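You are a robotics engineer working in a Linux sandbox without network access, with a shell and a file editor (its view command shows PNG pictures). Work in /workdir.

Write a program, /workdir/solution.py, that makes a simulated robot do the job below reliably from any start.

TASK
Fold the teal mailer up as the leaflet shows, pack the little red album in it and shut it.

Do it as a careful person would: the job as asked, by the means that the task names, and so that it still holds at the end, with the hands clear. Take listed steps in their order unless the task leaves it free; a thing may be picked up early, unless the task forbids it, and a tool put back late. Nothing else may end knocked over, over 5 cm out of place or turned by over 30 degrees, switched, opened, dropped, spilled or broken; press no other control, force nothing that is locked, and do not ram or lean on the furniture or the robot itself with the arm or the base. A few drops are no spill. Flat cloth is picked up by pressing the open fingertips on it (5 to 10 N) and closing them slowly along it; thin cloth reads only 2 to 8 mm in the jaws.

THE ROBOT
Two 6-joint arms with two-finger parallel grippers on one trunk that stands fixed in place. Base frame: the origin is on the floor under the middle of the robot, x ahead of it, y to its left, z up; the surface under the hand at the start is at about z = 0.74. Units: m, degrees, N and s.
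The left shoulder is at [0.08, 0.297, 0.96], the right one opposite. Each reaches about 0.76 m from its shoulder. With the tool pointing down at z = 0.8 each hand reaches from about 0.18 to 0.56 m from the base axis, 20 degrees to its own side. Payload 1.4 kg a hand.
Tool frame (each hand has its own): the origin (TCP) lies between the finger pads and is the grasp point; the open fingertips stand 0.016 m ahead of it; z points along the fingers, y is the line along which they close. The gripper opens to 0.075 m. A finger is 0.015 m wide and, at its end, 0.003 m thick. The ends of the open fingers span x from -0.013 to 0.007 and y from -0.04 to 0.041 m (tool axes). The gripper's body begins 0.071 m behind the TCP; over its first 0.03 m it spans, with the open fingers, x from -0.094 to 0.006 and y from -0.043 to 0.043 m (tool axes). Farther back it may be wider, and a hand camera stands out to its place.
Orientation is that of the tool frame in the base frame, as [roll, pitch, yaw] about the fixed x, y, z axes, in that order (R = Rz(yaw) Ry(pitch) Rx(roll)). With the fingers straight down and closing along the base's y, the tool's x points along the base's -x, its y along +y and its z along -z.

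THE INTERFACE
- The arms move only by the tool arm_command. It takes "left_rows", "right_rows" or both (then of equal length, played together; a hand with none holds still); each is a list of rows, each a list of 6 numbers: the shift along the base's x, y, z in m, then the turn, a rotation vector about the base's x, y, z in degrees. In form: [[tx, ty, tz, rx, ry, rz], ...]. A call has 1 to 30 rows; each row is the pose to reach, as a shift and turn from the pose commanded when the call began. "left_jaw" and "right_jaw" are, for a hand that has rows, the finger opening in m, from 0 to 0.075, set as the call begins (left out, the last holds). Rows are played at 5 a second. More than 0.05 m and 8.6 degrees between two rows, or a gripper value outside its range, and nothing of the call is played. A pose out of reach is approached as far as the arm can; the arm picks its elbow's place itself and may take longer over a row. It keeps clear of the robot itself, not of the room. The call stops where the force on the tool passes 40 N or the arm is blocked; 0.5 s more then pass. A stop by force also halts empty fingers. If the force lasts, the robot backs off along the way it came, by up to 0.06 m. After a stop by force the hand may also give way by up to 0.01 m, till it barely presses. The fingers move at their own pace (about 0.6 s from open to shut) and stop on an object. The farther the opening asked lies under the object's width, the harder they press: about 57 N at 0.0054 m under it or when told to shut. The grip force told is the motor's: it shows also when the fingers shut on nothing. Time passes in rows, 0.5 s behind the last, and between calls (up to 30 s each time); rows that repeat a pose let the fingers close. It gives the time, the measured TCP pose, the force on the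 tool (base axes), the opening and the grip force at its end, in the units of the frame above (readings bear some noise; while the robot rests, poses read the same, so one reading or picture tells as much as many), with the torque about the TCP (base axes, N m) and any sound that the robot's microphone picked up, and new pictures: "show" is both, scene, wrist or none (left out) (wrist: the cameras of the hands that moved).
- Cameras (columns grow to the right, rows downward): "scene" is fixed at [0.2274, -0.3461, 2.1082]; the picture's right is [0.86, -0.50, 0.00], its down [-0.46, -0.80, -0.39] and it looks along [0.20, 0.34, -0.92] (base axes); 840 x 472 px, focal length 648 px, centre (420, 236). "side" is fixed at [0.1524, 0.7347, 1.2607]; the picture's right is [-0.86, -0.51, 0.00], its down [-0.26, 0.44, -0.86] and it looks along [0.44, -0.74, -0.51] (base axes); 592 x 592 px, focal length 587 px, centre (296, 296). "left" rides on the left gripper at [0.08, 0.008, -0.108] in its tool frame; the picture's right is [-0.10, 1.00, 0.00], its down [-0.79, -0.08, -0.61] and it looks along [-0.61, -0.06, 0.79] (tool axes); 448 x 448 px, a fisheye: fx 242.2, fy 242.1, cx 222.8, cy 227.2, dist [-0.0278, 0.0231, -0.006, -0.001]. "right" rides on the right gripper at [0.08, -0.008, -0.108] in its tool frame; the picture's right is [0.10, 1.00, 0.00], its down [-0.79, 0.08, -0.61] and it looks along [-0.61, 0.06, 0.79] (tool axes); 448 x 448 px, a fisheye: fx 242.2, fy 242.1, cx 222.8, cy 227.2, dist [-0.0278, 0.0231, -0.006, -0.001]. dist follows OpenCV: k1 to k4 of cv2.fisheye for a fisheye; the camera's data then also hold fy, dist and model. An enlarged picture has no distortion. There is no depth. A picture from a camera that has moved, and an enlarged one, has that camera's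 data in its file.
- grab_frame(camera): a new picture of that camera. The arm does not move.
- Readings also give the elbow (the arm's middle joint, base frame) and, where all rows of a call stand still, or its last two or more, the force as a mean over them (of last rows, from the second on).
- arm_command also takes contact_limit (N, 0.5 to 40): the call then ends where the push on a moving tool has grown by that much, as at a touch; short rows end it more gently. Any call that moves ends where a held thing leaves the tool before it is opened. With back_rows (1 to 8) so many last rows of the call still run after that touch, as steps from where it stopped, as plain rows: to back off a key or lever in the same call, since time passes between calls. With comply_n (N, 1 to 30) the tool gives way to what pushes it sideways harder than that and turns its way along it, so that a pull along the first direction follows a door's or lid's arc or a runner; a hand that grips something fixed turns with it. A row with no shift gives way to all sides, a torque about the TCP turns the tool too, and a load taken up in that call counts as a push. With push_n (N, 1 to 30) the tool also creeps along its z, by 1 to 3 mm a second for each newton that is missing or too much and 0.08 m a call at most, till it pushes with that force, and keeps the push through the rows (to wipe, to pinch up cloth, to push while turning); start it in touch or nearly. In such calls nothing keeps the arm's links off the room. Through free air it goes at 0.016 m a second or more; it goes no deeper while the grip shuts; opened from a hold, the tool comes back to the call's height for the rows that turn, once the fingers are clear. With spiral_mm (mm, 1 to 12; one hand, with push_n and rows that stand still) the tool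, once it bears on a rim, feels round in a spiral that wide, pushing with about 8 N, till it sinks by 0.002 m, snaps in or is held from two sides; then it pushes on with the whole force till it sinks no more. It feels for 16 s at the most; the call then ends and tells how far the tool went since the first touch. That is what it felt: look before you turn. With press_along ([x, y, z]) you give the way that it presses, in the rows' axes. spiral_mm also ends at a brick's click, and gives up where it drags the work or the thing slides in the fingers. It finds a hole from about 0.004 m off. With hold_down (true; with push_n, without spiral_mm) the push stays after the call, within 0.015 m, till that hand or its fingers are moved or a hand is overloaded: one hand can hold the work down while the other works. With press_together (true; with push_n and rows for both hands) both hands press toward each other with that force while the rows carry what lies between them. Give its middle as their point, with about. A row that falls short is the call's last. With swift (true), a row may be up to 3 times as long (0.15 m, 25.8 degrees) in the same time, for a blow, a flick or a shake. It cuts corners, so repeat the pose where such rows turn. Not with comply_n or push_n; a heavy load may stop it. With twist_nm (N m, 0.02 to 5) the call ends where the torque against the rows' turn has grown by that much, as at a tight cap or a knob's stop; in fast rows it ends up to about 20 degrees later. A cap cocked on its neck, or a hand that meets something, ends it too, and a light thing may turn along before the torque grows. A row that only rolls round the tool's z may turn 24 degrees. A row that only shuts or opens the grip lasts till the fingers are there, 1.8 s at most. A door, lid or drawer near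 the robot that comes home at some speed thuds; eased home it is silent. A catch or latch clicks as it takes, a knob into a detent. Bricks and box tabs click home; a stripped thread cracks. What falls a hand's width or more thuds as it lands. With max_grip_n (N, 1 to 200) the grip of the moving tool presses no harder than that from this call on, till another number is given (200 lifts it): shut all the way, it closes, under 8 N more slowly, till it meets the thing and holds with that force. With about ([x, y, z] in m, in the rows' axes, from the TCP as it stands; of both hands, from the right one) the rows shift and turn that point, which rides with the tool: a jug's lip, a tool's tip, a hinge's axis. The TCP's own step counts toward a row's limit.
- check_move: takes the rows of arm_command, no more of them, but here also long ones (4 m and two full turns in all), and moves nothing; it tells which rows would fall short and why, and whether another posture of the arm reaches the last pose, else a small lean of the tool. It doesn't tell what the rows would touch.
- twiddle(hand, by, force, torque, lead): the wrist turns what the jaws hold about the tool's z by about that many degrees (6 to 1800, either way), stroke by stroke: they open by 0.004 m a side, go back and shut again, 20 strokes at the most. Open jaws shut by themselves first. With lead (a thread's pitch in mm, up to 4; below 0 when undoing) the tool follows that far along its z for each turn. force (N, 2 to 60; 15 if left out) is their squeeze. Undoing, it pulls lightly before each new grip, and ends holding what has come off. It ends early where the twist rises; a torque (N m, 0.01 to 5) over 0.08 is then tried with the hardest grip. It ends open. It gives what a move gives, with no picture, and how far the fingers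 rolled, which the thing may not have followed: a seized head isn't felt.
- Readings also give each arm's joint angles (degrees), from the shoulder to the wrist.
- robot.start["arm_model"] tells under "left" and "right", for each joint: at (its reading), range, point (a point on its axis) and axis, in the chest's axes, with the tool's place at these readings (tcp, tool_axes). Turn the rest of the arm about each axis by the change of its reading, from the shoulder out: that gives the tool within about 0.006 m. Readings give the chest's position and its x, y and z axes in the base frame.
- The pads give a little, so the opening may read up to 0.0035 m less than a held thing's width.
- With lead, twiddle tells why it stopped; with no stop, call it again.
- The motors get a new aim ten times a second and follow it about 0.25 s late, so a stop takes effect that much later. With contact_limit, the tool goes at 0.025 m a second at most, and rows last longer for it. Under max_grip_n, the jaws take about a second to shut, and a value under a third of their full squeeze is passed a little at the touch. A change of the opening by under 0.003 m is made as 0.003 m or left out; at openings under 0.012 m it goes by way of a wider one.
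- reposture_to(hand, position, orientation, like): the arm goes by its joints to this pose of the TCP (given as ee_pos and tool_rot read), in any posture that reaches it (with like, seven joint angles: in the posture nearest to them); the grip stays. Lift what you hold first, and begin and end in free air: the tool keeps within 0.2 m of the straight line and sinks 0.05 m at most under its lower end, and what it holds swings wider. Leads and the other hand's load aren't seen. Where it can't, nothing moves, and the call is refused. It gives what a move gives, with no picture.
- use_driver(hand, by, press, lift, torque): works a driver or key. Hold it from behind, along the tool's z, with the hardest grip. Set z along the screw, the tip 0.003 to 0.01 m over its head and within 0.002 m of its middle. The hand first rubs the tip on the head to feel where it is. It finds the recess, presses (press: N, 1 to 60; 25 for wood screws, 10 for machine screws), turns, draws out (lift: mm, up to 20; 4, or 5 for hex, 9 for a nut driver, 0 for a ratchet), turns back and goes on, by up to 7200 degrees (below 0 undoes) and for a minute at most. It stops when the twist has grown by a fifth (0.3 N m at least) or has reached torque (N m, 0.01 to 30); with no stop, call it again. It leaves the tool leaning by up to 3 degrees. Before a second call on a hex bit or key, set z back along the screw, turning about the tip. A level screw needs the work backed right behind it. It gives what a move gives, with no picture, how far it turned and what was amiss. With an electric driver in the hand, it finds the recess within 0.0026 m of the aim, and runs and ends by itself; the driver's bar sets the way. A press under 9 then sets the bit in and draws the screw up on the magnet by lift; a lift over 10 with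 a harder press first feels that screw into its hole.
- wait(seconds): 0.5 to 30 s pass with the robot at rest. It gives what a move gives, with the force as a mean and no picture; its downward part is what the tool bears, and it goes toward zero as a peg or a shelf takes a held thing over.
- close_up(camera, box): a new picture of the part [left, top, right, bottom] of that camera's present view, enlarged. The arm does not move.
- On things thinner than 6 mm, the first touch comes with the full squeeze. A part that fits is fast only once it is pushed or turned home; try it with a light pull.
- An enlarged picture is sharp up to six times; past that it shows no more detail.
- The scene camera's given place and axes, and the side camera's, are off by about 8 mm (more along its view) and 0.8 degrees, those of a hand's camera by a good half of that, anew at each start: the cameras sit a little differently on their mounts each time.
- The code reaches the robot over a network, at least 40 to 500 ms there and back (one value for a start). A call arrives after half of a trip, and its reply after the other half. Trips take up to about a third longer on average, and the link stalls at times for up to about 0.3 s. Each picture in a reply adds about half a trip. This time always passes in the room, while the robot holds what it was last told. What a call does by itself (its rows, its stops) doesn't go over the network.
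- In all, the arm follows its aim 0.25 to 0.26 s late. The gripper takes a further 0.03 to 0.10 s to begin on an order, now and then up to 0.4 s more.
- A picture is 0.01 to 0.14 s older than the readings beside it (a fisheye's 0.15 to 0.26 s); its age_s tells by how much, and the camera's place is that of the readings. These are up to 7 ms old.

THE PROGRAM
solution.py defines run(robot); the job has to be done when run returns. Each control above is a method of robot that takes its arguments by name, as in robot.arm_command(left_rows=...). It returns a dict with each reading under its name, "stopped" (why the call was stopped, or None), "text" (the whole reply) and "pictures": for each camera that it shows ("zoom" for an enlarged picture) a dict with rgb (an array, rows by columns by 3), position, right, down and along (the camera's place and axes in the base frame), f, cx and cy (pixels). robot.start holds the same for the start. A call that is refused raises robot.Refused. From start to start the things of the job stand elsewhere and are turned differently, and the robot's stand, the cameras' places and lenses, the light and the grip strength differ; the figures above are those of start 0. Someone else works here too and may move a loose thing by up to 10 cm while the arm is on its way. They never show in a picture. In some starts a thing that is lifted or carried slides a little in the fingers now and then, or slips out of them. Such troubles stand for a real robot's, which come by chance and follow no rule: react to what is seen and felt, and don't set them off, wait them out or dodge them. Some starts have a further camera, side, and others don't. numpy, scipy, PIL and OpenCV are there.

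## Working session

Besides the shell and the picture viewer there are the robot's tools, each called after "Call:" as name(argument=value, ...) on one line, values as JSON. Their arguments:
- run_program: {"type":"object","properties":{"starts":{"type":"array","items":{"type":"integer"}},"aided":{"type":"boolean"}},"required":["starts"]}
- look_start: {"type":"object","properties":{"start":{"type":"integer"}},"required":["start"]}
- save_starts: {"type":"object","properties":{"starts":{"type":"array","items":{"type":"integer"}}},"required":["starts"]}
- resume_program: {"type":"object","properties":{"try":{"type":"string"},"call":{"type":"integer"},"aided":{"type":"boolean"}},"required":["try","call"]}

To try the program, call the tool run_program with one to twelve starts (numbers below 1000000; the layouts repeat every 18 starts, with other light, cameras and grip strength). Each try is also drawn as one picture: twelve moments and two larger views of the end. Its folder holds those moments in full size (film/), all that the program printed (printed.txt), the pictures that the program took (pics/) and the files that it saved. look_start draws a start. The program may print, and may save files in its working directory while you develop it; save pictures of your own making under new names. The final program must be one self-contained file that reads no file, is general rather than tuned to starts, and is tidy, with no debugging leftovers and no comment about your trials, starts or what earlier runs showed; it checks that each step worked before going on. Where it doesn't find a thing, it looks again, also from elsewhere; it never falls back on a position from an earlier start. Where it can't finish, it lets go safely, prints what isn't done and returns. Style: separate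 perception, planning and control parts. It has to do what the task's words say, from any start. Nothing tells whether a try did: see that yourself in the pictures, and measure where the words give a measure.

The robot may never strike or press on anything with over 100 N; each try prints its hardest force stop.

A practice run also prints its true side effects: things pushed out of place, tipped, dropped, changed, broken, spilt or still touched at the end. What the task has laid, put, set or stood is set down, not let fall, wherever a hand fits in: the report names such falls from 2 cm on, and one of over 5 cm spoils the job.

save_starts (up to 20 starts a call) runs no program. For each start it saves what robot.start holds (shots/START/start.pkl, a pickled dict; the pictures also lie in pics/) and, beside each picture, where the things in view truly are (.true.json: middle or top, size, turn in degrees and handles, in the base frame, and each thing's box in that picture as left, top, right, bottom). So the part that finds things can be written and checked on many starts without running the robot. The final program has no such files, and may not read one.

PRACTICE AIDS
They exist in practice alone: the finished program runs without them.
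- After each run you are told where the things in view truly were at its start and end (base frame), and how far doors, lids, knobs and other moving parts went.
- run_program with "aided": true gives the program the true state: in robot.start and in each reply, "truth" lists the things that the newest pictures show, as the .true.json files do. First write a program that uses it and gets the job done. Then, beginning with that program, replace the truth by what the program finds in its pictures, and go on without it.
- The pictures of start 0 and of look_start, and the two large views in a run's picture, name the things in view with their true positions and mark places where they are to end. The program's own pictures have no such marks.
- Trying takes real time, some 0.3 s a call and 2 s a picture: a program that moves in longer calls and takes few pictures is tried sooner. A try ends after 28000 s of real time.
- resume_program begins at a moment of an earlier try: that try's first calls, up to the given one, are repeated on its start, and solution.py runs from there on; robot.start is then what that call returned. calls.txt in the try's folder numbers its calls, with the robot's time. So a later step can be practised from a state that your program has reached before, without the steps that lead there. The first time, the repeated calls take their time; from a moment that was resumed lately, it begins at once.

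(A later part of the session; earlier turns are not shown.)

```bash
cd /workdir; cat src/a_math.py src/b_mailer.py src/e_plan.py
```

```text
import re
from collections import namedtuple
from contextlib import suppress

import cv2
import numpy as np
from scipy.optimize import least_squares
from scipy.spatial import cKDTree
from scipy.spatial.transform import Rotation

EX, EY, EZ = np.eye(3)
ZERO = np.zeros(3)
TABLE = 740.0


class Setback(Exception):
    """A step did not work out."""


class Halt(Setback):
    """A move ended early, but without a knock."""


def require(condition, complaint):
    if not condition:
        raise Setback(complaint)


def cos(deg):
    return np.cos(np.radians(deg))


def sin(deg):
    return np.sin(np.radians(deg))


def vec(*values):
    return np.array(values, float)


def norm(v):
    return float(np.sqrt(np.dot(v, v)))


def unit(v):
    return np.asarray(v, float) / norm(v)


def cross(a, b):
    return vec(a[1] * b[2] - a[2] * b[1], a[2] * b[0] - a[0] * b[2], a[0] * b[1] - a[1] * b[0])


def azimuth(v):
    return np.degrees(np.arctan2(v[1], v[0]))


def bearing(deg):
    return vec(cos(deg), sin(deg), 0)


def wrap(deg, period=360):
    return (deg + period / 2) % period - period / 2


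def turn(v):
    """Rotation matrix of a rotation vector in degrees."""
    return cv2.Rodrigues(np.radians(np.asarray(v, float)))[0]


def turn_of(R):
    return Rotation.from_matrix(R).as_rotvec(degrees=True)


def frame(z, x_hint):
    z = unit(z)
    x = unit(x_hint - z * (z @ x_hint))
    return np.array([x, cross(z, x), z]).T
from a_math import *

CARD = 3.0


def arc(cx, cy, radius, start, end, n=6):
    return [(cx + radius * cos(a), cy + radius * sin(a)) for a in np.linspace(start, end, n)]


def blank():
    """Panels of the flat blank: parent, a point of the crease, the way out from it, outline."""
    panels = {
        "base": (None, None, None, [(-93.2, -59), (93.2, -59), (93.2, 59), (-93.2, 59)]),
        "front": ("base", (0, -59), -EY, [(-90, -59), (-90, -111.3), *arc(0, -111.3, 10, 180, 0), (90, -111.3), (90, -59)]),
        "back": ("base", (0, 59), EY, [(-90, 59), (90, 59), (90, 112.3), (-90, 112.3)]),
        "lid": ("back", (0, 112.3), EY, [(-82, 112.3), (82, 112.3), (82, 226.7), (-82, 226.7)]),
        "tuck": ("lid", (0, 226.7), EY, [(-77.5, 226.7), (77.5, 226.7), *arc(57.5, 253, 20, 0, 90), *arc(-57.5, 253, 20, 90, 180)]),
    }
    ear = [(89.9, 61.5), (141, 61.5), (145, 65), (145, 93), (120, 108), (89.9, 109.5)]
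    inner = [(153.1, 56), (204.5, 53)]
    halves = {
        "front ear": ("front", 89.9, [(x, -y) for x, y in ear]),
        "back ear": ("back", 89.9, ear),
        "wing": ("lid", 82, [(82, 115), (95, 119.5), (110, 135), (126, 165), (126, 204), (82, 219)]),
        "outer": ("base", 93.2, [(93.2, -59.5), (146.4, -59.5), (146.4, 59.5), (93.2, 59.5)]),
        "top": ("outer", 146.4, [(146.4, -56.3), (153.1, -56.3), (153.1, 56.3), (146.4, 56.3)]),
        "inner": ("top", 153.1, inner + [(x, -y) for x, y in inner[::-1]]),
    }
    for side, k in (("left", -1), ("right", 1)):
        for name, (parent, crease, outline) in halves.items():
            parent = parent if parent in panels else f"{side} {parent}"
            panels[f"{side} {name}"] = (parent, (k * crease, 0), k * EX, [(k * x, y) for x, y in outline])
    return panels


PANELS = blank()
HINGES = list(PANELS)[1:]
POSE = ["x", "y", "z", "yaw", "pitch", "roll"]


def paint_blank():
    """Panel number of each square millimetre of the flat blank, -1 beside it."""
    image = np.full((500, 500), -1, "i2")
    for i, (*_, outline) in enumerate(PANELS.values()):
        cv2.fillPoly(image, [np.round((np.array(outline) + BLANK_ORIGIN) * 8).astype("i4")], i, shift=3)
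    return image


BLANK_ORIGIN = vec(250, 170)
BLANK = paint_blank()


def panel_at(points):
    cell = np.clip(np.nan_to_num(points[..., :2]) + BLANK_ORIGIN + 0.5, 0, 499).astype(int)
    return BLANK[cell[..., 1], cell[..., 0]]


class Rim:
    """Points along all outlines in the flat blank."""

    def __init__(self, step=4.0):
        rows = []
        for i, (*_, outline) in enumerate(PANELS.values()):
            corners = np.array(outline, float)
            if cv2.contourArea(corners.astype("f4"), True) < 0:
                corners = corners[::-1]
            for a, b in zip(corners, np.roll(corners, -1, 0)):
                n, d = int(np.ceil(norm(b - a) / step)), unit(b - a)
                rows += [(*(a + (b - a) * t / n), CARD / 2, d[1], -d[0], 0, i, t) for t in range(n)]
        rows = np.array(rows)
        self.point, self.normal, self.panel = rows[:, :3], rows[:, 3:6], rows[:, 6].astype(int)
        self.corner = rows[:, 7] == 0
        beyond = panel_at(self.point + 1.5 * self.normal)
        parent = np.array([-9] + [list(PANELS).index(PANELS[name][0]) for name in HINGES])
        self.cut = (beyond < 0) | ((parent[beyond] != self.panel) & (parent[self.panel] != beyond))


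RIM = Rim()


class Mailer(dict):
    """Pose and crease angles. Own frame: origin under the base's middle, x to the right, y to the back."""

    def but(self, changes=(), **more):
        return Mailer({**self, **dict(changes), **more})

    def toward(self, other, share):
        return Mailer({name: value + (other[name] - value) * share for name, value in self.items()})

    def level(self):
        return self.but(z=TABLE, pitch=0, roll=0)

    def tipped(self, pivot, **angles):
        """With another pitch or roll, turned about a point of the base."""
        box = self.but(angles)
        return box.but(zip("xyz", self.origin + (self.axes - box.axes) @ pivot))

    @property
    def origin(self):
        return vec(self["x"], self["y"], self["z"])

    @property
    def axes(self):
        return turn(EZ * self["yaw"]) @ turn([self["pitch"], self["roll"], 0])

    def own(self, point):
        return (point - self.origin) @ self.axes

    def spot(self, panel, x, y, z=CARD / 2):
        """Where a point of the flat blank is now, in the mailer's own frame."""
        R, t = self.frames()[panel]
        return self.own(R @ vec(x, y, z) + t)

    def frames(self):
        """Rotation and shift that carry each panel from the flat blank into the base frame."""
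        frames = {"base": (self.axes, self.origin)}
        for name in HINGES:
            parent, point, out, _ = PANELS[name]
            (Rp, tp), pivot, R = frames[parent], vec(*point, CARD / 2), turn(cross(out, EZ) * self[name])
            frames[name] = (Rp @ R, tp + Rp @ (pivot - R @ pivot))
        return frames

    def stacked(self):
        R, t = zip(*self.frames().values())
        return np.array(R), np.array(t)

    def cloud(self):
        grid = np.mgrid[-210:210:6, -115:275:6, 1.5:2].reshape(3, -1).T
        grid = grid[panel_at(grid) >= 0]
        points, panel = np.vstack([grid, RIM.point]), np.r_[panel_at(grid), RIM.panel]
        R, t = self.stacked()
        return np.einsum("nij,nj->ni", R[panel], points) + t[panel]


def flat_mailer(x, y, yaw):
    return Mailer(dict.fromkeys(POSE + HINGES, 0.0), x=x, y=y, z=TABLE, yaw=yaw)


ALBUM_SIZE = vec(56, 90, 22)
Album = namedtuple("Album", "centre yaw")


def album_corners(album):
    """The four upper corners, then the four lower ones."""
    signs = np.array([(x, y, z) for z in (1, -1) for x, y in ((1, 1), (-1, 1), (-1, -1), (1, -1))])
    return (signs * ALBUM_SIZE / 2) @ turn(EZ * album.yaw).T + album.centre
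from d_see import *


def tool(lean, toward, x_heading):
    """Fingers down, then leaned so that they point toward one azimuth; the tool's x began along the other."""
    return turn(cross(bearing(toward), EZ) * lean) @ frame(-EZ, bearing(x_heading))


def hand_tool(hand, lean, toward, x_heading):
    """As tool for the right hand, mirrored for the left."""
    return tool(lean, toward, x_heading) if hand == "right" else tool(lean, 180 - toward, 180 - x_heading)


def pad(opening):
    """The end of the finger on the tool's y side; a negative opening gives the other one."""
    return vec(-2, opening / 2, 16)


def at(box, point, R, tip=TIP, force=ZERO):
    """The pose with its tip at a point; point, orientation and force are in the mailer's frame."""
    R = box.axes @ R
    return Pose(box.origin + box.axes @ np.asarray(point, float) - R @ tip, R, box.axes @ np.asarray(force, float))


def reach_out(hand, point, lean, force=ZERO):
    """Fingertips at a point of the base frame, leaning away from the hand's shoulder."""
    out = azimuth(point - SHOULDER[hand])
    R = tool(lean, out, out + 180)
    return Pose(point - R @ TIP, R, np.asarray(force, float))


def drawn_back(pose, distance):
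    return Pose(pose.p - pose.R[:, 2] * distance, pose.R)


def shifted(pose, shift):
    return Pose(pose.p + shift, pose.R, pose.force)


def above_table(pose, opening):
    """Raised as far as is needed to keep the hand off the table."""
    return shifted(pose, max(0, TABLE + 7 - hand_points(pose, opening)[:, 2].min()) * EZ)


def rest_pose(hand):
    return reach_out(hand, vec(260, -400 * SIDE[hand], 905), 0)


class Pinch(namedtuple("Pinch", "panel x y heading flip z", defaults=[CARD / 2])):
    """A grip on a panel: place of the TCP and heading of the fingers in the flat blank; flip is the side of the tool's y."""

    def pose(self, box, force=ZERO):
        R, t = box.frames()[self.panel]
        z, y = bearing(self.heading), self.flip * EZ
        return Pose(R @ vec(self.x, self.y, self.z) + t, R @ np.array([cross(y, z), y, z]).T, box.axes @ np.asarray(force, float))

    def as_held(self, box, pose):
        R, t = box.frames()[self.panel]
        x, y, _ = (pose.p - t) @ R
        return self._replace(x=x, y=y, heading=self.heading + wrap(azimuth(pose.R[:, 2] @ R) - self.heading))


def plan_way(hand, start, goal, opening, things, other_hand, room=25.0):
    """Poses that lead through free air from start to goal, and what is left of the cost of coming near anything."""
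    trees = cKDTree(things), cKDTree(other_hand)
    q0, q1, rotation = joints(hand, start), joints(hand, goal), turn_of(goal.R @ start.R.T)
    tips = start.p + start.R @ TIP, goal.p + goal.R @ TIP

    def way(x, by_joints):
        for t in np.linspace(0, 1, 13)[1:]:
            s = np.clip((t - x[6]) / (1 - x[6] - x[7]), 0, 1)
            R = linkage(hand, q0 + (q1 - q0) * s)[0].R if by_joints and t < 1 else turn(rotation * s) @ start.R
            detour = [np.interp(t, [0, 0.25, 0.75, 1], [0, a, b, 0]) for a, b in zip(x[:3], x[3:6])]
            yield Pose(tips[0] * (1 - t) + tips[1] * t + detour - R @ TIP, R)

    def gaps(pose):
        points = hand_points(pose, opening)
        body = np.vstack([points, wrist_points(hand, pose)])
        return vec(trees[0].query(body, distance_upper_bound=room)[0].min(),
                   trees[1].query(body, distance_upper_bound=room + 15)[0].min() - 15,
                   points[:, 2].min() - TABLE + 5, trunk_gap(points), 4 * margin(hand, pose))

    def cost(x, by_joints, bound):
        total, q = (norm(x[:3]) + norm(x[3:6])) / 330, q0
        for pose in list(way(x, by_joints))[:-1]:
            before, q = q, joints(hand, pose)
            total += max(0, np.abs(q - before).max() - 25) / 5 + 10 * np.sum(np.maximum(0, 1 - gaps(pose) / room) ** 2)
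            if total > bound:
                break
        return total

    best = (1e9, None, None)
    for by_joints in (False, True):
        for up in (0, 50, 100):
            x = vec(0, 0, up, 0, 0, up, 0.1, 0.1)
            best = min(best, (cost(x, by_joints, best[0]), x, by_joints), key=lambda entry: entry[0])
    random = np.random.default_rng(0)
    for _ in range(150):
        if best[0] < 0.8:
            break
        x = best[1] + random.normal(size=8) * np.repeat([30, 0.1], [6, 2]) * (random.random(8) < 0.5)
        x[6:] = np.clip(x[6:], 0, 0.4)
        by_joints = best[2] ^ (random.random() < 0.15)
        best = min(best, (cost(x, by_joints, best[0]), x, by_joints), key=lambda entry: entry[0])
    return list(way(*best[1:])), best[0]


def freedom(hand, pose, opening=0.0, other_hand=None):
    """Millimetres of room toward the robot's body and its joint limits."""
    room = 4 * margin(hand, pose)
    if room > 0:
        points = hand_points(pose, opening)
        room = min(room, trunk_gap(points))
        if other_hand is not None:
            room = min(room, cKDTree(other_hand).query(points)[0].min() - 15)
    return room


def survey_poses(hand, box, random):
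    """Endless varied poses over the work place from which the hand's camera sees the flat mailer."""
    middle = box.origin + 50 * box.axes[:, 1]
    while True:
        R = turn(-90 * EZ) @ hand_tool(hand, random.uniform(0, 60), random.uniform(60, 260), random.uniform(-180, 180))
        tip = random.uniform([280, -110 - 40 * SIDE[hand], TABLE + 60], [500, 190 - 40 * SIDE[hand], TABLE + 150])
        pose = Pose(tip - R @ TIP, R)
        sight = middle - pose.p - R @ vec(80, 0, -108)
        if unit(sight) @ R @ vec(-0.61, 0, 0.79) > 0.8 and norm(sight) > 200 and freedom(hand, pose, 75) > 40:
            points = hand_points(pose, 75)
            if points[:, 2].min() > TABLE + 50 and points[:, 0].max() < 560:
                yield pose


def drag_plan(box, goal):
    """A spot on the flat blank and a lean for each hand's fingertips, and the mailer's states on the way."""
    steps = int(max(norm(goal.origin - box.origin) / 20, abs(goal["yaw"] - box["yaw"]) / 8)) + 1
    states = [box.toward(goal, share) for share in np.linspace(0, 1, steps + 1)]

    def room(choice):
        least = 40
        for state in states[:-1:2] + states[-1:]:
            left, right = (reach_out(hand, state.origin + state.axes @ spot, lean) for hand, (spot, lean) in zip(HANDS, choice))
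            least = min(least, freedom("left", left), freedom("right", right, 0, hand_points(left, 0)))
        return least

    lefts = [(vec(x, y, CARD), lean) for x, y in ((-125, 0), (-110, 85), (-50, 150)) for lean in (20, 5)]
    rights = [(vec(x, y, CARD), lean) for x, y in ((120, 0), (165, 10)) for lean in (20, 35)]
    return dict(zip(HANDS, max(((a, b) for a in lefts for b in rights), key=room))), states


def least_lean(hand, points):
    """The smallest lean with which the fingertips reach all the points."""
    return max(range(10, 80, 5), key=lambda lean: min(10, *(margin(hand, reach_out(hand, p, lean)) for p in points)))
```

```bash
cd /workdir; cat src/f_control.py src/g_job.py
```

```text
from e_plan import *

FRICTION = vec(0.2, 1.25, 0.8, 0.6, 0.7, 0.55)
STIFFNESS = vec(80, 80, 80, 10, 10, 10) * 1000 * np.pi / 180


class Arm:
    """What is known of one arm. aim is the true pose that is wanted; command is what the motors were told for it."""

    def __init__(self, hand, reply):
        self.hand, self.errors = hand, ArmErrors(hand, ArmErrors.USUAL)
        self.travel, self.trim, self.contact = np.zeros(6), np.zeros(6), TIP
        self.read(reply)
        self.jaw = self.opening
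        self.forget_command()

    def read(self, reply):
        R = Rotation.from_euler("xyz", reply[f"{self.hand}_tool_rot"], degrees=True).as_matrix()
        self.reading = Pose(1000 * np.array(reply[f"{self.hand}_ee_pos"], float), R)
        self.opening = 1000 * reply[f"{self.hand}_grip_width"]
        self.posture = [float(angle) for angle in reply[f"{self.hand}_joint angles"]]

    @property
    def pose(self):
        return self.errors.true_pose(self.reading, self.travel)

    def forget_command(self):
        self.command, self.aim, self.trim = self.reading, self.pose, np.zeros(6)

    def joint_error(self):
        return self.errors.read_joints(self.pose) - self.errors.read_joints(self.aim)

    def commands(self, aims):
        """Lead each aim by the joints' friction, and by their give under the force that is to be exerted."""
        before, last, commands = self.errors.read_joints(self.aim), self.command, []
        for aim in aims:
            q = self.errors.read_joints(aim)
            self.travel = np.where(np.abs(q - before) > 0.02, np.sign(q - before), self.travel)
            _, points, axes = linkage(self.hand, q)
            give = np.cross(axes, aim.p + aim.R @ self.contact - points) @ aim.force / STIFFNESS
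            led = q + (FRICTION + BACKLASH) * self.travel + give + self.trim
            p, R, _ = linkage(self.hand, np.clip(led, LIMITS[:, 0] - [0, 0, 4, 0, 0, 0], LIMITS[:, 1]))[0]
            shift, rotation = p - last.p, turn_of(R @ last.R.T)
            last = Pose(last.p + shift * min(1, 48 / (norm(shift) + 1e-9)), turn(rotation * min(1, 8.4 / (norm(rotation) + 1e-9))) @ last.R)
            commands.append(last)
            before = q
        return commands


class Hands:
    """Moves both arms through true poses."""

    def __init__(self, robot):
        self.robot, self.heard = robot, ""
        self.arms = {hand: Arm(hand, robot.start) for hand in HANDS}

    def __getitem__(self, hand):
        return self.arms[hand]

    def take(self, reply):
        for arm in self.arms.values():
            arm.read(reply)
        self.heard += str(reply.get("heard") or "")
        return reply

    def wait(self, seconds):
        self.take(self.robot.wait(seconds=seconds))

    def move(self, ways, jaws=(), step=25, swing=6, rows=1, hold=2, **options):
        """ways gives a pose or a list of poses for each hand; each leg takes at least so many rows."""
        jaws = dict(jaws)
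        ways = {**{hand: self[hand].aim for hand in jaws}, **ways}
        ways = {hand: [self[hand].aim] + ([way] if isinstance(way, Pose) else list(way)) for hand, way in ways.items()}
        aims = {hand: [] for hand in ways}
        for i in range(1, max(map(len, ways.values()))):
            legs = {hand: (way[min(i - 1, len(way) - 1)], way[min(i, len(way) - 1)]) for hand, way in ways.items()}
            n = int(np.ceil(max(max(norm(b.p - a.p) / step, norm(turn_of(b.R @ a.R.T)) / swing, norm(b.force - a.force) / 3, rows)
                                for a, b in legs.values()) - 1e-6))
            for hand, (a, b) in legs.items():
                rotation = turn_of(b.R @ a.R.T)
                aims[hand] += [Pose(a.p + (b.p - a.p) * t, turn(rotation * t) @ a.R, a.force + (b.force - a.force) * t)
                               for t in np.arange(1, n + 1) / n]
        aims = {hand: way + way[-1:] * hold for hand, way in aims.items()}
        for first in range(0, max(map(len, aims.values())), 30):
            self.play({hand: way[first:first + 30] for hand, way in aims.items()}, jaws, options)

    def play(self, aims, jaws, options):
        arguments, commands = dict(options), {hand: self[hand].commands(way) for hand, way in aims.items()}
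        for hand, way in commands.items():
            start = self[hand].command
            arguments[f"{hand}_rows"] = [np.r_[(pose.p - start.p) / 1000, turn_of(pose.R @ start.R.T)].tolist() for pose in way]
            if hand in jaws:
                self[hand].jaw = jaws[hand]
                arguments[f"{hand}_jaw"] = jaws[hand] / 1000
        try:
            reply = self.take(self.robot.arm_command(**arguments))
        except self.robot.Refused as refusal:
            raise Setback(f"a move was refused: {refusal}") from refusal
        if reason := reply["stopped"]:
            for arm in self.arms.values():
                arm.forget_command()
            raise (Halt if "held thing" in reason or "blocked" in reason else Setback)(reason)
        short = {hand: int(row) for hand, row in re.findall(r"(left|right) hand out of reach[^:]*: row (\d+)", reply["text"])}
        last = min(short.values(), default=0) - 1
        for hand in aims:
            self[hand].command, self[hand].aim = commands[hand][last], aims[hand][last]
        for hand in short:
            self.anchor(hand)
        if short:
            raise Halt(f"the {' and '.join(short)} hand fell short")

    def anchor(self, hand):
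        """After a move that fell short, make the commanded pose the present one."""
        arm = self[hand]
        angles = Rotation.from_matrix(arm.reading.R).as_euler("xyz", degrees=True).tolist()
        with suppress(self.robot.Refused):
            self.take(self.robot.reposture_to(hand=hand, position=(arm.reading.p / 1000).tolist(), orientation=angles, like=arm.posture))
        arm.forget_command()

    def go(self, hand, way, jaw=None, **options):
        self.move({hand: way}, {} if jaw is None else {hand: jaw}, **options)

    def grip(self, jaws, **options):
        self.move({}, jaws, hold=4, **options)

    def settle(self, *hands, tolerance=2.0):
        """Take out what is left of the error, in free air."""
        for _ in range(3):
            off = [self[h] for h in hands if norm(self[h].pose.p - self[h].aim.p) > tolerance
                   or norm(turn_of(self[h].pose.R @ self[h].aim.R.T)) > 1.5]
            if not off:
                return
            for arm in off:
                error = arm.joint_error()
                large = np.abs(error) > 0.15
                arm.travel = np.where(large, -np.sign(error), arm.travel)
                arm.trim = np.clip(arm.trim - 0.7 * error * large, -1.5, 1.5)
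            self.move({arm.hand: arm.aim for arm in off})


class Eyes:
    """Takes pictures and corrects their cameras' places."""

    def __init__(self, robot, hands):
        self.robot, self.hands = robot, hands
        self.fixed = {name: View(picture) for name, picture in robot.start["pictures"].items() if name in ("scene", "side")}
        self.offsets = {name: np.zeros(6) for name in self.fixed}

    def snap(self, camera):
        return View(self.robot.grab_frame(camera=camera)["pictures"][camera])

    def wrist(self, hand):
        view, arm = self.snap(hand), self.hands[hand]
        view.position, view.axes = arm.errors.true_camera(view.position, view.axes, arm.reading, arm.travel)
        return view

    def enlarged(self, camera, points, border=45):
        """A fixed camera's picture of the part of its view that holds the points, or of all of it."""
        whole = self.fixed[camera]
        pixels, edge = whole.project(points), border * whole.density(points.mean(0))
        box = np.clip([pixels.min(0) - edge, pixels.max(0) + edge], 0, whole.size[::-1]).astype(int)
        if (box[1] - box[0]).min() < 30:
            view = self.snap(camera)
        else:
            view = View(self.robot.close_up(camera=camera, box=box.ravel().tolist())["pictures"]["zoom"])
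        view.move(self.offsets[camera])
        return view

    def align(self, camera, box):
        """Correct a fixed camera's place by the flat mailer; tells whether it saw enough of it."""
        self.offsets[camera] = np.zeros(6)
        fit = fit_edges([self.enlarged(camera, box.cloud())], box, {}, (10, 1), (35, 25, 15, 8, 5, 3, 3))
        self.offsets[camera] = fit.offsets[0]
        return fit.agreeing > 100

    def views(self, box, hands=HANDS, border=45):
        views = [self.enlarged(camera, box.cloud(), border) for camera in self.fixed] + [self.wrist(hand) for hand in hands]
        for view in views:
            view.scale = max(view.density(box.origin), 1.2)
        return views
from f_control import *

WORK_PLACE = flat_mailer(380, 70, -80)
ALBUM_PARKING = vec(600, -185, TABLE + ALBUM_SIZE[2])


class Bench:
    """What is known of the things on the table, and the moves that all steps share."""

    def __init__(self, robot):
        self.hands = Hands(robot)
        self.eyes = Eyes(robot, self.hands)
        self.box, self.album = None, None
        self.grips, self.locked = {}, set()

    def things(self):
        points = [np.full((1, 3), 1e4)]
        if self.box is not None:
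            points.append(self.box.cloud())
        if self.album is not None:
            corners = album_corners(self.album)
            points += [np.linspace(a, b, 8) for a in corners[:4] for b in corners[:4]]
        return np.vstack(points)

    def travel(self, hand, goal, jaw=None, settle=False):
        """Through free air, round the things and the other hand."""
        arm, other = self.hands[hand], self.hands[OTHER[hand]]
        obstacle = np.vstack([hand_points(other.pose, other.opening), wrist_points(other.hand, other.pose)])
        for room in (25, 45, 70):
            with suppress(Halt):
                way, _ = plan_way(hand, arm.aim, goal, max(arm.jaw, jaw or 0), self.things(), obstacle, room)
                self.hands.go(hand, way, jaw, step=35, swing=8)
                if settle:
                    self.hands.settle(hand)
                return
        raise Setback(f"the {hand} hand found no way")

    def rest(self, *hands):
        for hand in hands:
            if norm(self.hands[hand].aim.p - rest_pose(hand).p) > 20:
                self.travel(hand, rest_pose(hand))

    def find_flat(self, hands=()):
        """Search the whole table for the flat mailer, with the hands' cameras too if the fixed ones don't show it."""
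        views = [self.eyes.enlarged(camera, vec((150, -250, TABLE), (150, 450, TABLE), (750, 450, TABLE), (750, -250, TABLE)))
                 for camera in self.eyes.fixed] + [self.eyes.wrist(hand) for hand in hands]
        box, share = find_flat_mailer(views)
        if share < 0.55 and not hands:
            for hand in HANDS:
                self.travel(hand, reach_out(hand, vec(330, -150 * SIDE[hand], TABLE + 230), 5))
            return self.find_flat(HANDS)
        require(share > 0.5, "the flat mailer was not found")
        self.box = fit_edges(views, box, dict(x=30, y=30, yaw=10), (8, 0.8), (20, 12, 8, 5, 3)).box

    def look(self, hands=HANDS, unless=(), **spread):
        """Update the mailer's state; spread names what is less certain than usual, unless lists other angles that it may have."""
        usual = dict(x=5, y=5, z=0.7, yaw=2, pitch=0.7, roll=0.7, **{name: 2.5 for name in HINGES if name not in self.locked})
        spread = {**usual, **{name.replace("_", " "): sigma for name, sigma in spread.items()}}
        guesses = [self.box.but(angles) for angles in ({}, *unless)]
        views = self.eyes.views(self.box, hands)
        fit = best_fit(views, [fit_mailer(views, guess, spread) for guess in guesses])
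        if fit.agreeing < 150 or bare_share(views, fit.box) > 0.22:
            seen(views, fit, spread)
            views = self.eyes.views(self.box, hands, 160)
            guesses += [relocate(views, guess) for guess in guesses]
            fit = best_fit(views, [fit_mailer(views, guess, {**spread, "x": 10, "y": 10, "yaw": 6}) for guess in guesses])
        seen(views, fit, spread)
        require(fit.agreeing > 40, "the mailer was not seen")
        self.box = fit.box
        self.grips = {hand: grip.as_held(self.box, self.hands[hand].pose) for hand, grip in self.grips.items()}
        return self.box

    def confirm(self):
        """Look again after the hands have travelled to the loose mailer."""
        before, box = self.box, self.look(x=10, y=10, yaw=6)
        require(norm(box.origin - before.origin) < 15 and abs(box["yaw"] - before["yaw"]) < 8, "the mailer was moved")
        return box

    def fingertip(self, hand, tip=TIP):
        """Where it is, in the mailer's frame."""
        pose = self.hands[hand].pose
        return self.box.own(pose.p + pose.R @ tip)

    def close_on(self, grips, thickness=(1.2, 4.0), **options):
        self.hands.grip(dict.fromkeys(grips, 0), **options)
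        for hand, grip in grips.items():
            require(thickness[0] < self.hands[hand].opening < thickness[1], f"the {hand} hand missed the {grip.panel} panel")
            self.grips[hand] = grip

    def let_go(self, hand, opening):
        self.grips.pop(hand, None)
        self.hands.go(hand, self.hands[hand].aim._replace(force=ZERO), opening, hold=4, max_grip_n=200)

    def release(self, hand, opening, distance=60):
        self.let_go(hand, opening)
        self.hands.go(hand, drawn_back(self.hands[hand].aim, distance), step=15, hold=0)

    def withdraw(self, hand):
        """From wherever the hand is to its resting place."""
        arm = self.hands[hand]
        arm.contact = TIP
        if norm(arm.aim.p - rest_pose(hand).p) > 20:
            with suppress(Halt):
                self.release(hand, min(75, arm.opening + 20) if arm.opening > 1.2 else 0, 50)
            self.rest(hand)
        self.grips.pop(hand, None)

    def carry(self, states, forces=lambda hand, state: ZERO, step=14, **options):
        """Take the mailer through the states with the hands that hold it."""
        self.hands.move({hand: [above_table(grip.pose(state, forces(hand, state)), 3) for state in states]
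                         for hand, grip in self.grips.items()}, step=step, **options)
        self.box = states[-1]
        for hand in self.grips:
            require(self.hands[hand].opening > 1.2, f"the card slipped out of the {hand} hand")

    def toward(self, goal, count=None):
        count = count or int(max(abs(goal[name] - self.box[name]) for name in goal if name not in "xyz") / 12) + 1
        return [self.box.toward(goal, share) for share in np.arange(1, count + 1) / count]

    def hold_down(self, hand, point, R, force):
        self.travel(hand, at(self.box, point + 40 * EZ, R), jaw=0)
        self.hands.go(hand, [at(self.box, point, R), at(self.box, point, R, force=-force * EZ)], step=12)

    def lift_off(self, hand, height=45):
        pose = self.hands[hand].aim._replace(force=ZERO)
        self.hands.go(hand, [pose, shifted(pose, height * EZ)], step=15, hold=0)

    def find_album(self, hands=()):
        place = vec((300, -350, TABLE), (300, 100, TABLE), (850, 100, TABLE), (850, -350, TABLE))
        if self.album is not None:
            place = self.album.centre + 110 * np.array([EX, EY, -EX, -EY])
        album = find_album([self.eyes.enlarged("scene", place)] + [self.eyes.wrist(hand) for hand in hands])
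        for point in (vec(480, -200, TABLE + 200), vec(480, -50, TABLE + 200), vec(380, -150, TABLE + 200)):
            if album is None:
                self.travel("right", reach_out("right", point, 20))
                album = find_album([self.eyes.snap("scene"), self.eyes.wrist("right")])
        require(album is not None, "the album was not found")
        self.album = album
        return album


def calibrate(bench):
    """Learn the errors of arms and cameras by looking at the flat mailer from many sides."""
    hands, eyes = bench.hands, bench.eyes
    bench.rest(*HANDS)
    bench.find_flat()
    box, random, sightings = bench.box, np.random.default_rng(1), {hand: [] for hand in HANDS}
    eyes.align("scene", box)
    for hand in HANDS:
        arm, poses = hands[hand], survey_poses(hand, box, random)
        waiting = [next(poses) for _ in range(13)]
        while waiting:
            nearest = min(range(len(waiting)), key=lambda i: norm(joints(hand, waiting[i]) - joints(hand, arm.aim)))
            bench.travel(hand, waiting.pop(nearest), jaw=75)
            view = eyes.snap(hand)
            nominal = view.position, view.axes
            view.position, view.axes = arm.errors.true_camera(*nominal, arm.reading, arm.travel)
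            if found := sight_camera(view, box):
                sightings[hand].append(Sighting(arm.reading, arm.travel, nominal, *found))
        require(len(sightings[hand]) >= 8, f"the {hand} hand's camera did not see the mailer")
        bench.rest(hand)
    after = fit_edges([eyes.enlarged("scene", box.cloud())], box, dict(x=30, y=30, yaw=10))
    require(after.agreeing > 100 and norm(after.box.origin - box.origin) < 3, "the mailer was moved")
    errors, bench.box, misfit = solve_arm_errors(sightings, box)
    require(misfit < 1.5, "the pictures of the mailer disagree")
    for hand in HANDS:
        hands[hand].errors = errors[hand]
        hands[hand].aim = hands[hand].pose
    for camera in list(eyes.fixed):
        if not eyes.align(camera, bench.box) and camera != "scene":
            del eyes.fixed[camera]


def slide_album(bench, goal):
    """Put the closed fingertips on the album and draw it along the table."""
    hands, hand = bench.hands, "right"
    for _ in range(4):
        top = bench.album.centre + EZ * ALBUM_SIZE[2] / 2
        if norm(top - goal) < 25:
            return
        inward = unit((SHOULDER[hand] - top) * [1, 1, 0]) * (12 if norm(top - SHOULDER[hand]) > 650 else 0)
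        lean = least_lean(hand, [top + inward + 40 * EZ, top + inward, goal])
        bench.travel(hand, reach_out(hand, top + inward + 40 * EZ, lean), jaw=75, settle=True)
        if norm(bench.find_album([hand]).centre + EZ * ALBUM_SIZE[2] / 2 - top) > 20:
            continue
        start, end, press = top + inward, goal + inward, -6 * EZ
        hands.grip({hand: 0})
        hands.go(hand, [reach_out(hand, start, lean), reach_out(hand, start, lean, press)], step=10)
        way = [reach_out(hand, point, lean, press + 2.5 * unit(end - start)) for point in np.linspace(start, end, 6)[1:]]
        hands.go(hand, way + [reach_out(hand, end, lean), reach_out(hand, end + 60 * EZ, lean)], step=12)
        hands.grip({hand: 75})
        bench.album = bench.album._replace(centre=goal - EZ * ALBUM_SIZE[2] / 2)
        bench.find_album([hand])
    raise Setback("the album could not be slid")


def lay_out(bench):
    """Make room, and draw the flat mailer to where both hands can work on it."""
    hands = bench.hands
    for _ in range(4):
        bench.rest(*HANDS)
        bench.find_flat()
        box = bench.look((), z=0.01, pitch=0.01, roll=0.01, left_top=8).level()
        spots, states = drag_plan(box, WORK_PLACE)
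        swept = np.vstack([state.cloud() for state in states + [flat_mailer(350, 30, -55), flat_mailer(360, 50, -100)]])
        album = bench.find_album()
        if album.centre[0] < 560 or cKDTree(swept).query(album.centre)[0] < 70:
            slide_album(bench, ALBUM_PARKING)
        if norm(box.origin - WORK_PLACE.origin) < 20 and abs(box["yaw"] - WORK_PLACE["yaw"]) < 6:
            return

        def touch(hand, state, up=0, force=ZERO):
            return reach_out(hand, state.origin + state.axes @ spots[hand][0] + up * EZ, spots[hand][1], force)

        for hand in HANDS:
            bench.travel(hand, touch(hand, box, 35), jaw=0)
        if norm(bench.look(x=20, y=20, yaw=6).origin - box.origin) > 8:
            continue
        hands.move({hand: [touch(hand, box), touch(hand, box, force=-8 * EZ)] for hand in HANDS}, step=12)
        hands.move({hand: [touch(hand, b, force=5.5 * unit((touch(hand, b).p - touch(hand, a).p) * [1, 1, 0]) - 8 * EZ)
                           for a, b in zip(states, states[1:])] for hand in HANDS}, step=10)
        bench.box = WORK_PLACE
        hands.move({hand: [touch(hand, WORK_PLACE, force=-4 * EZ), touch(hand, WORK_PLACE, 60)] for hand in HANDS}, step=12)
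    raise Setback("the mailer could not be drawn to the work place")
```

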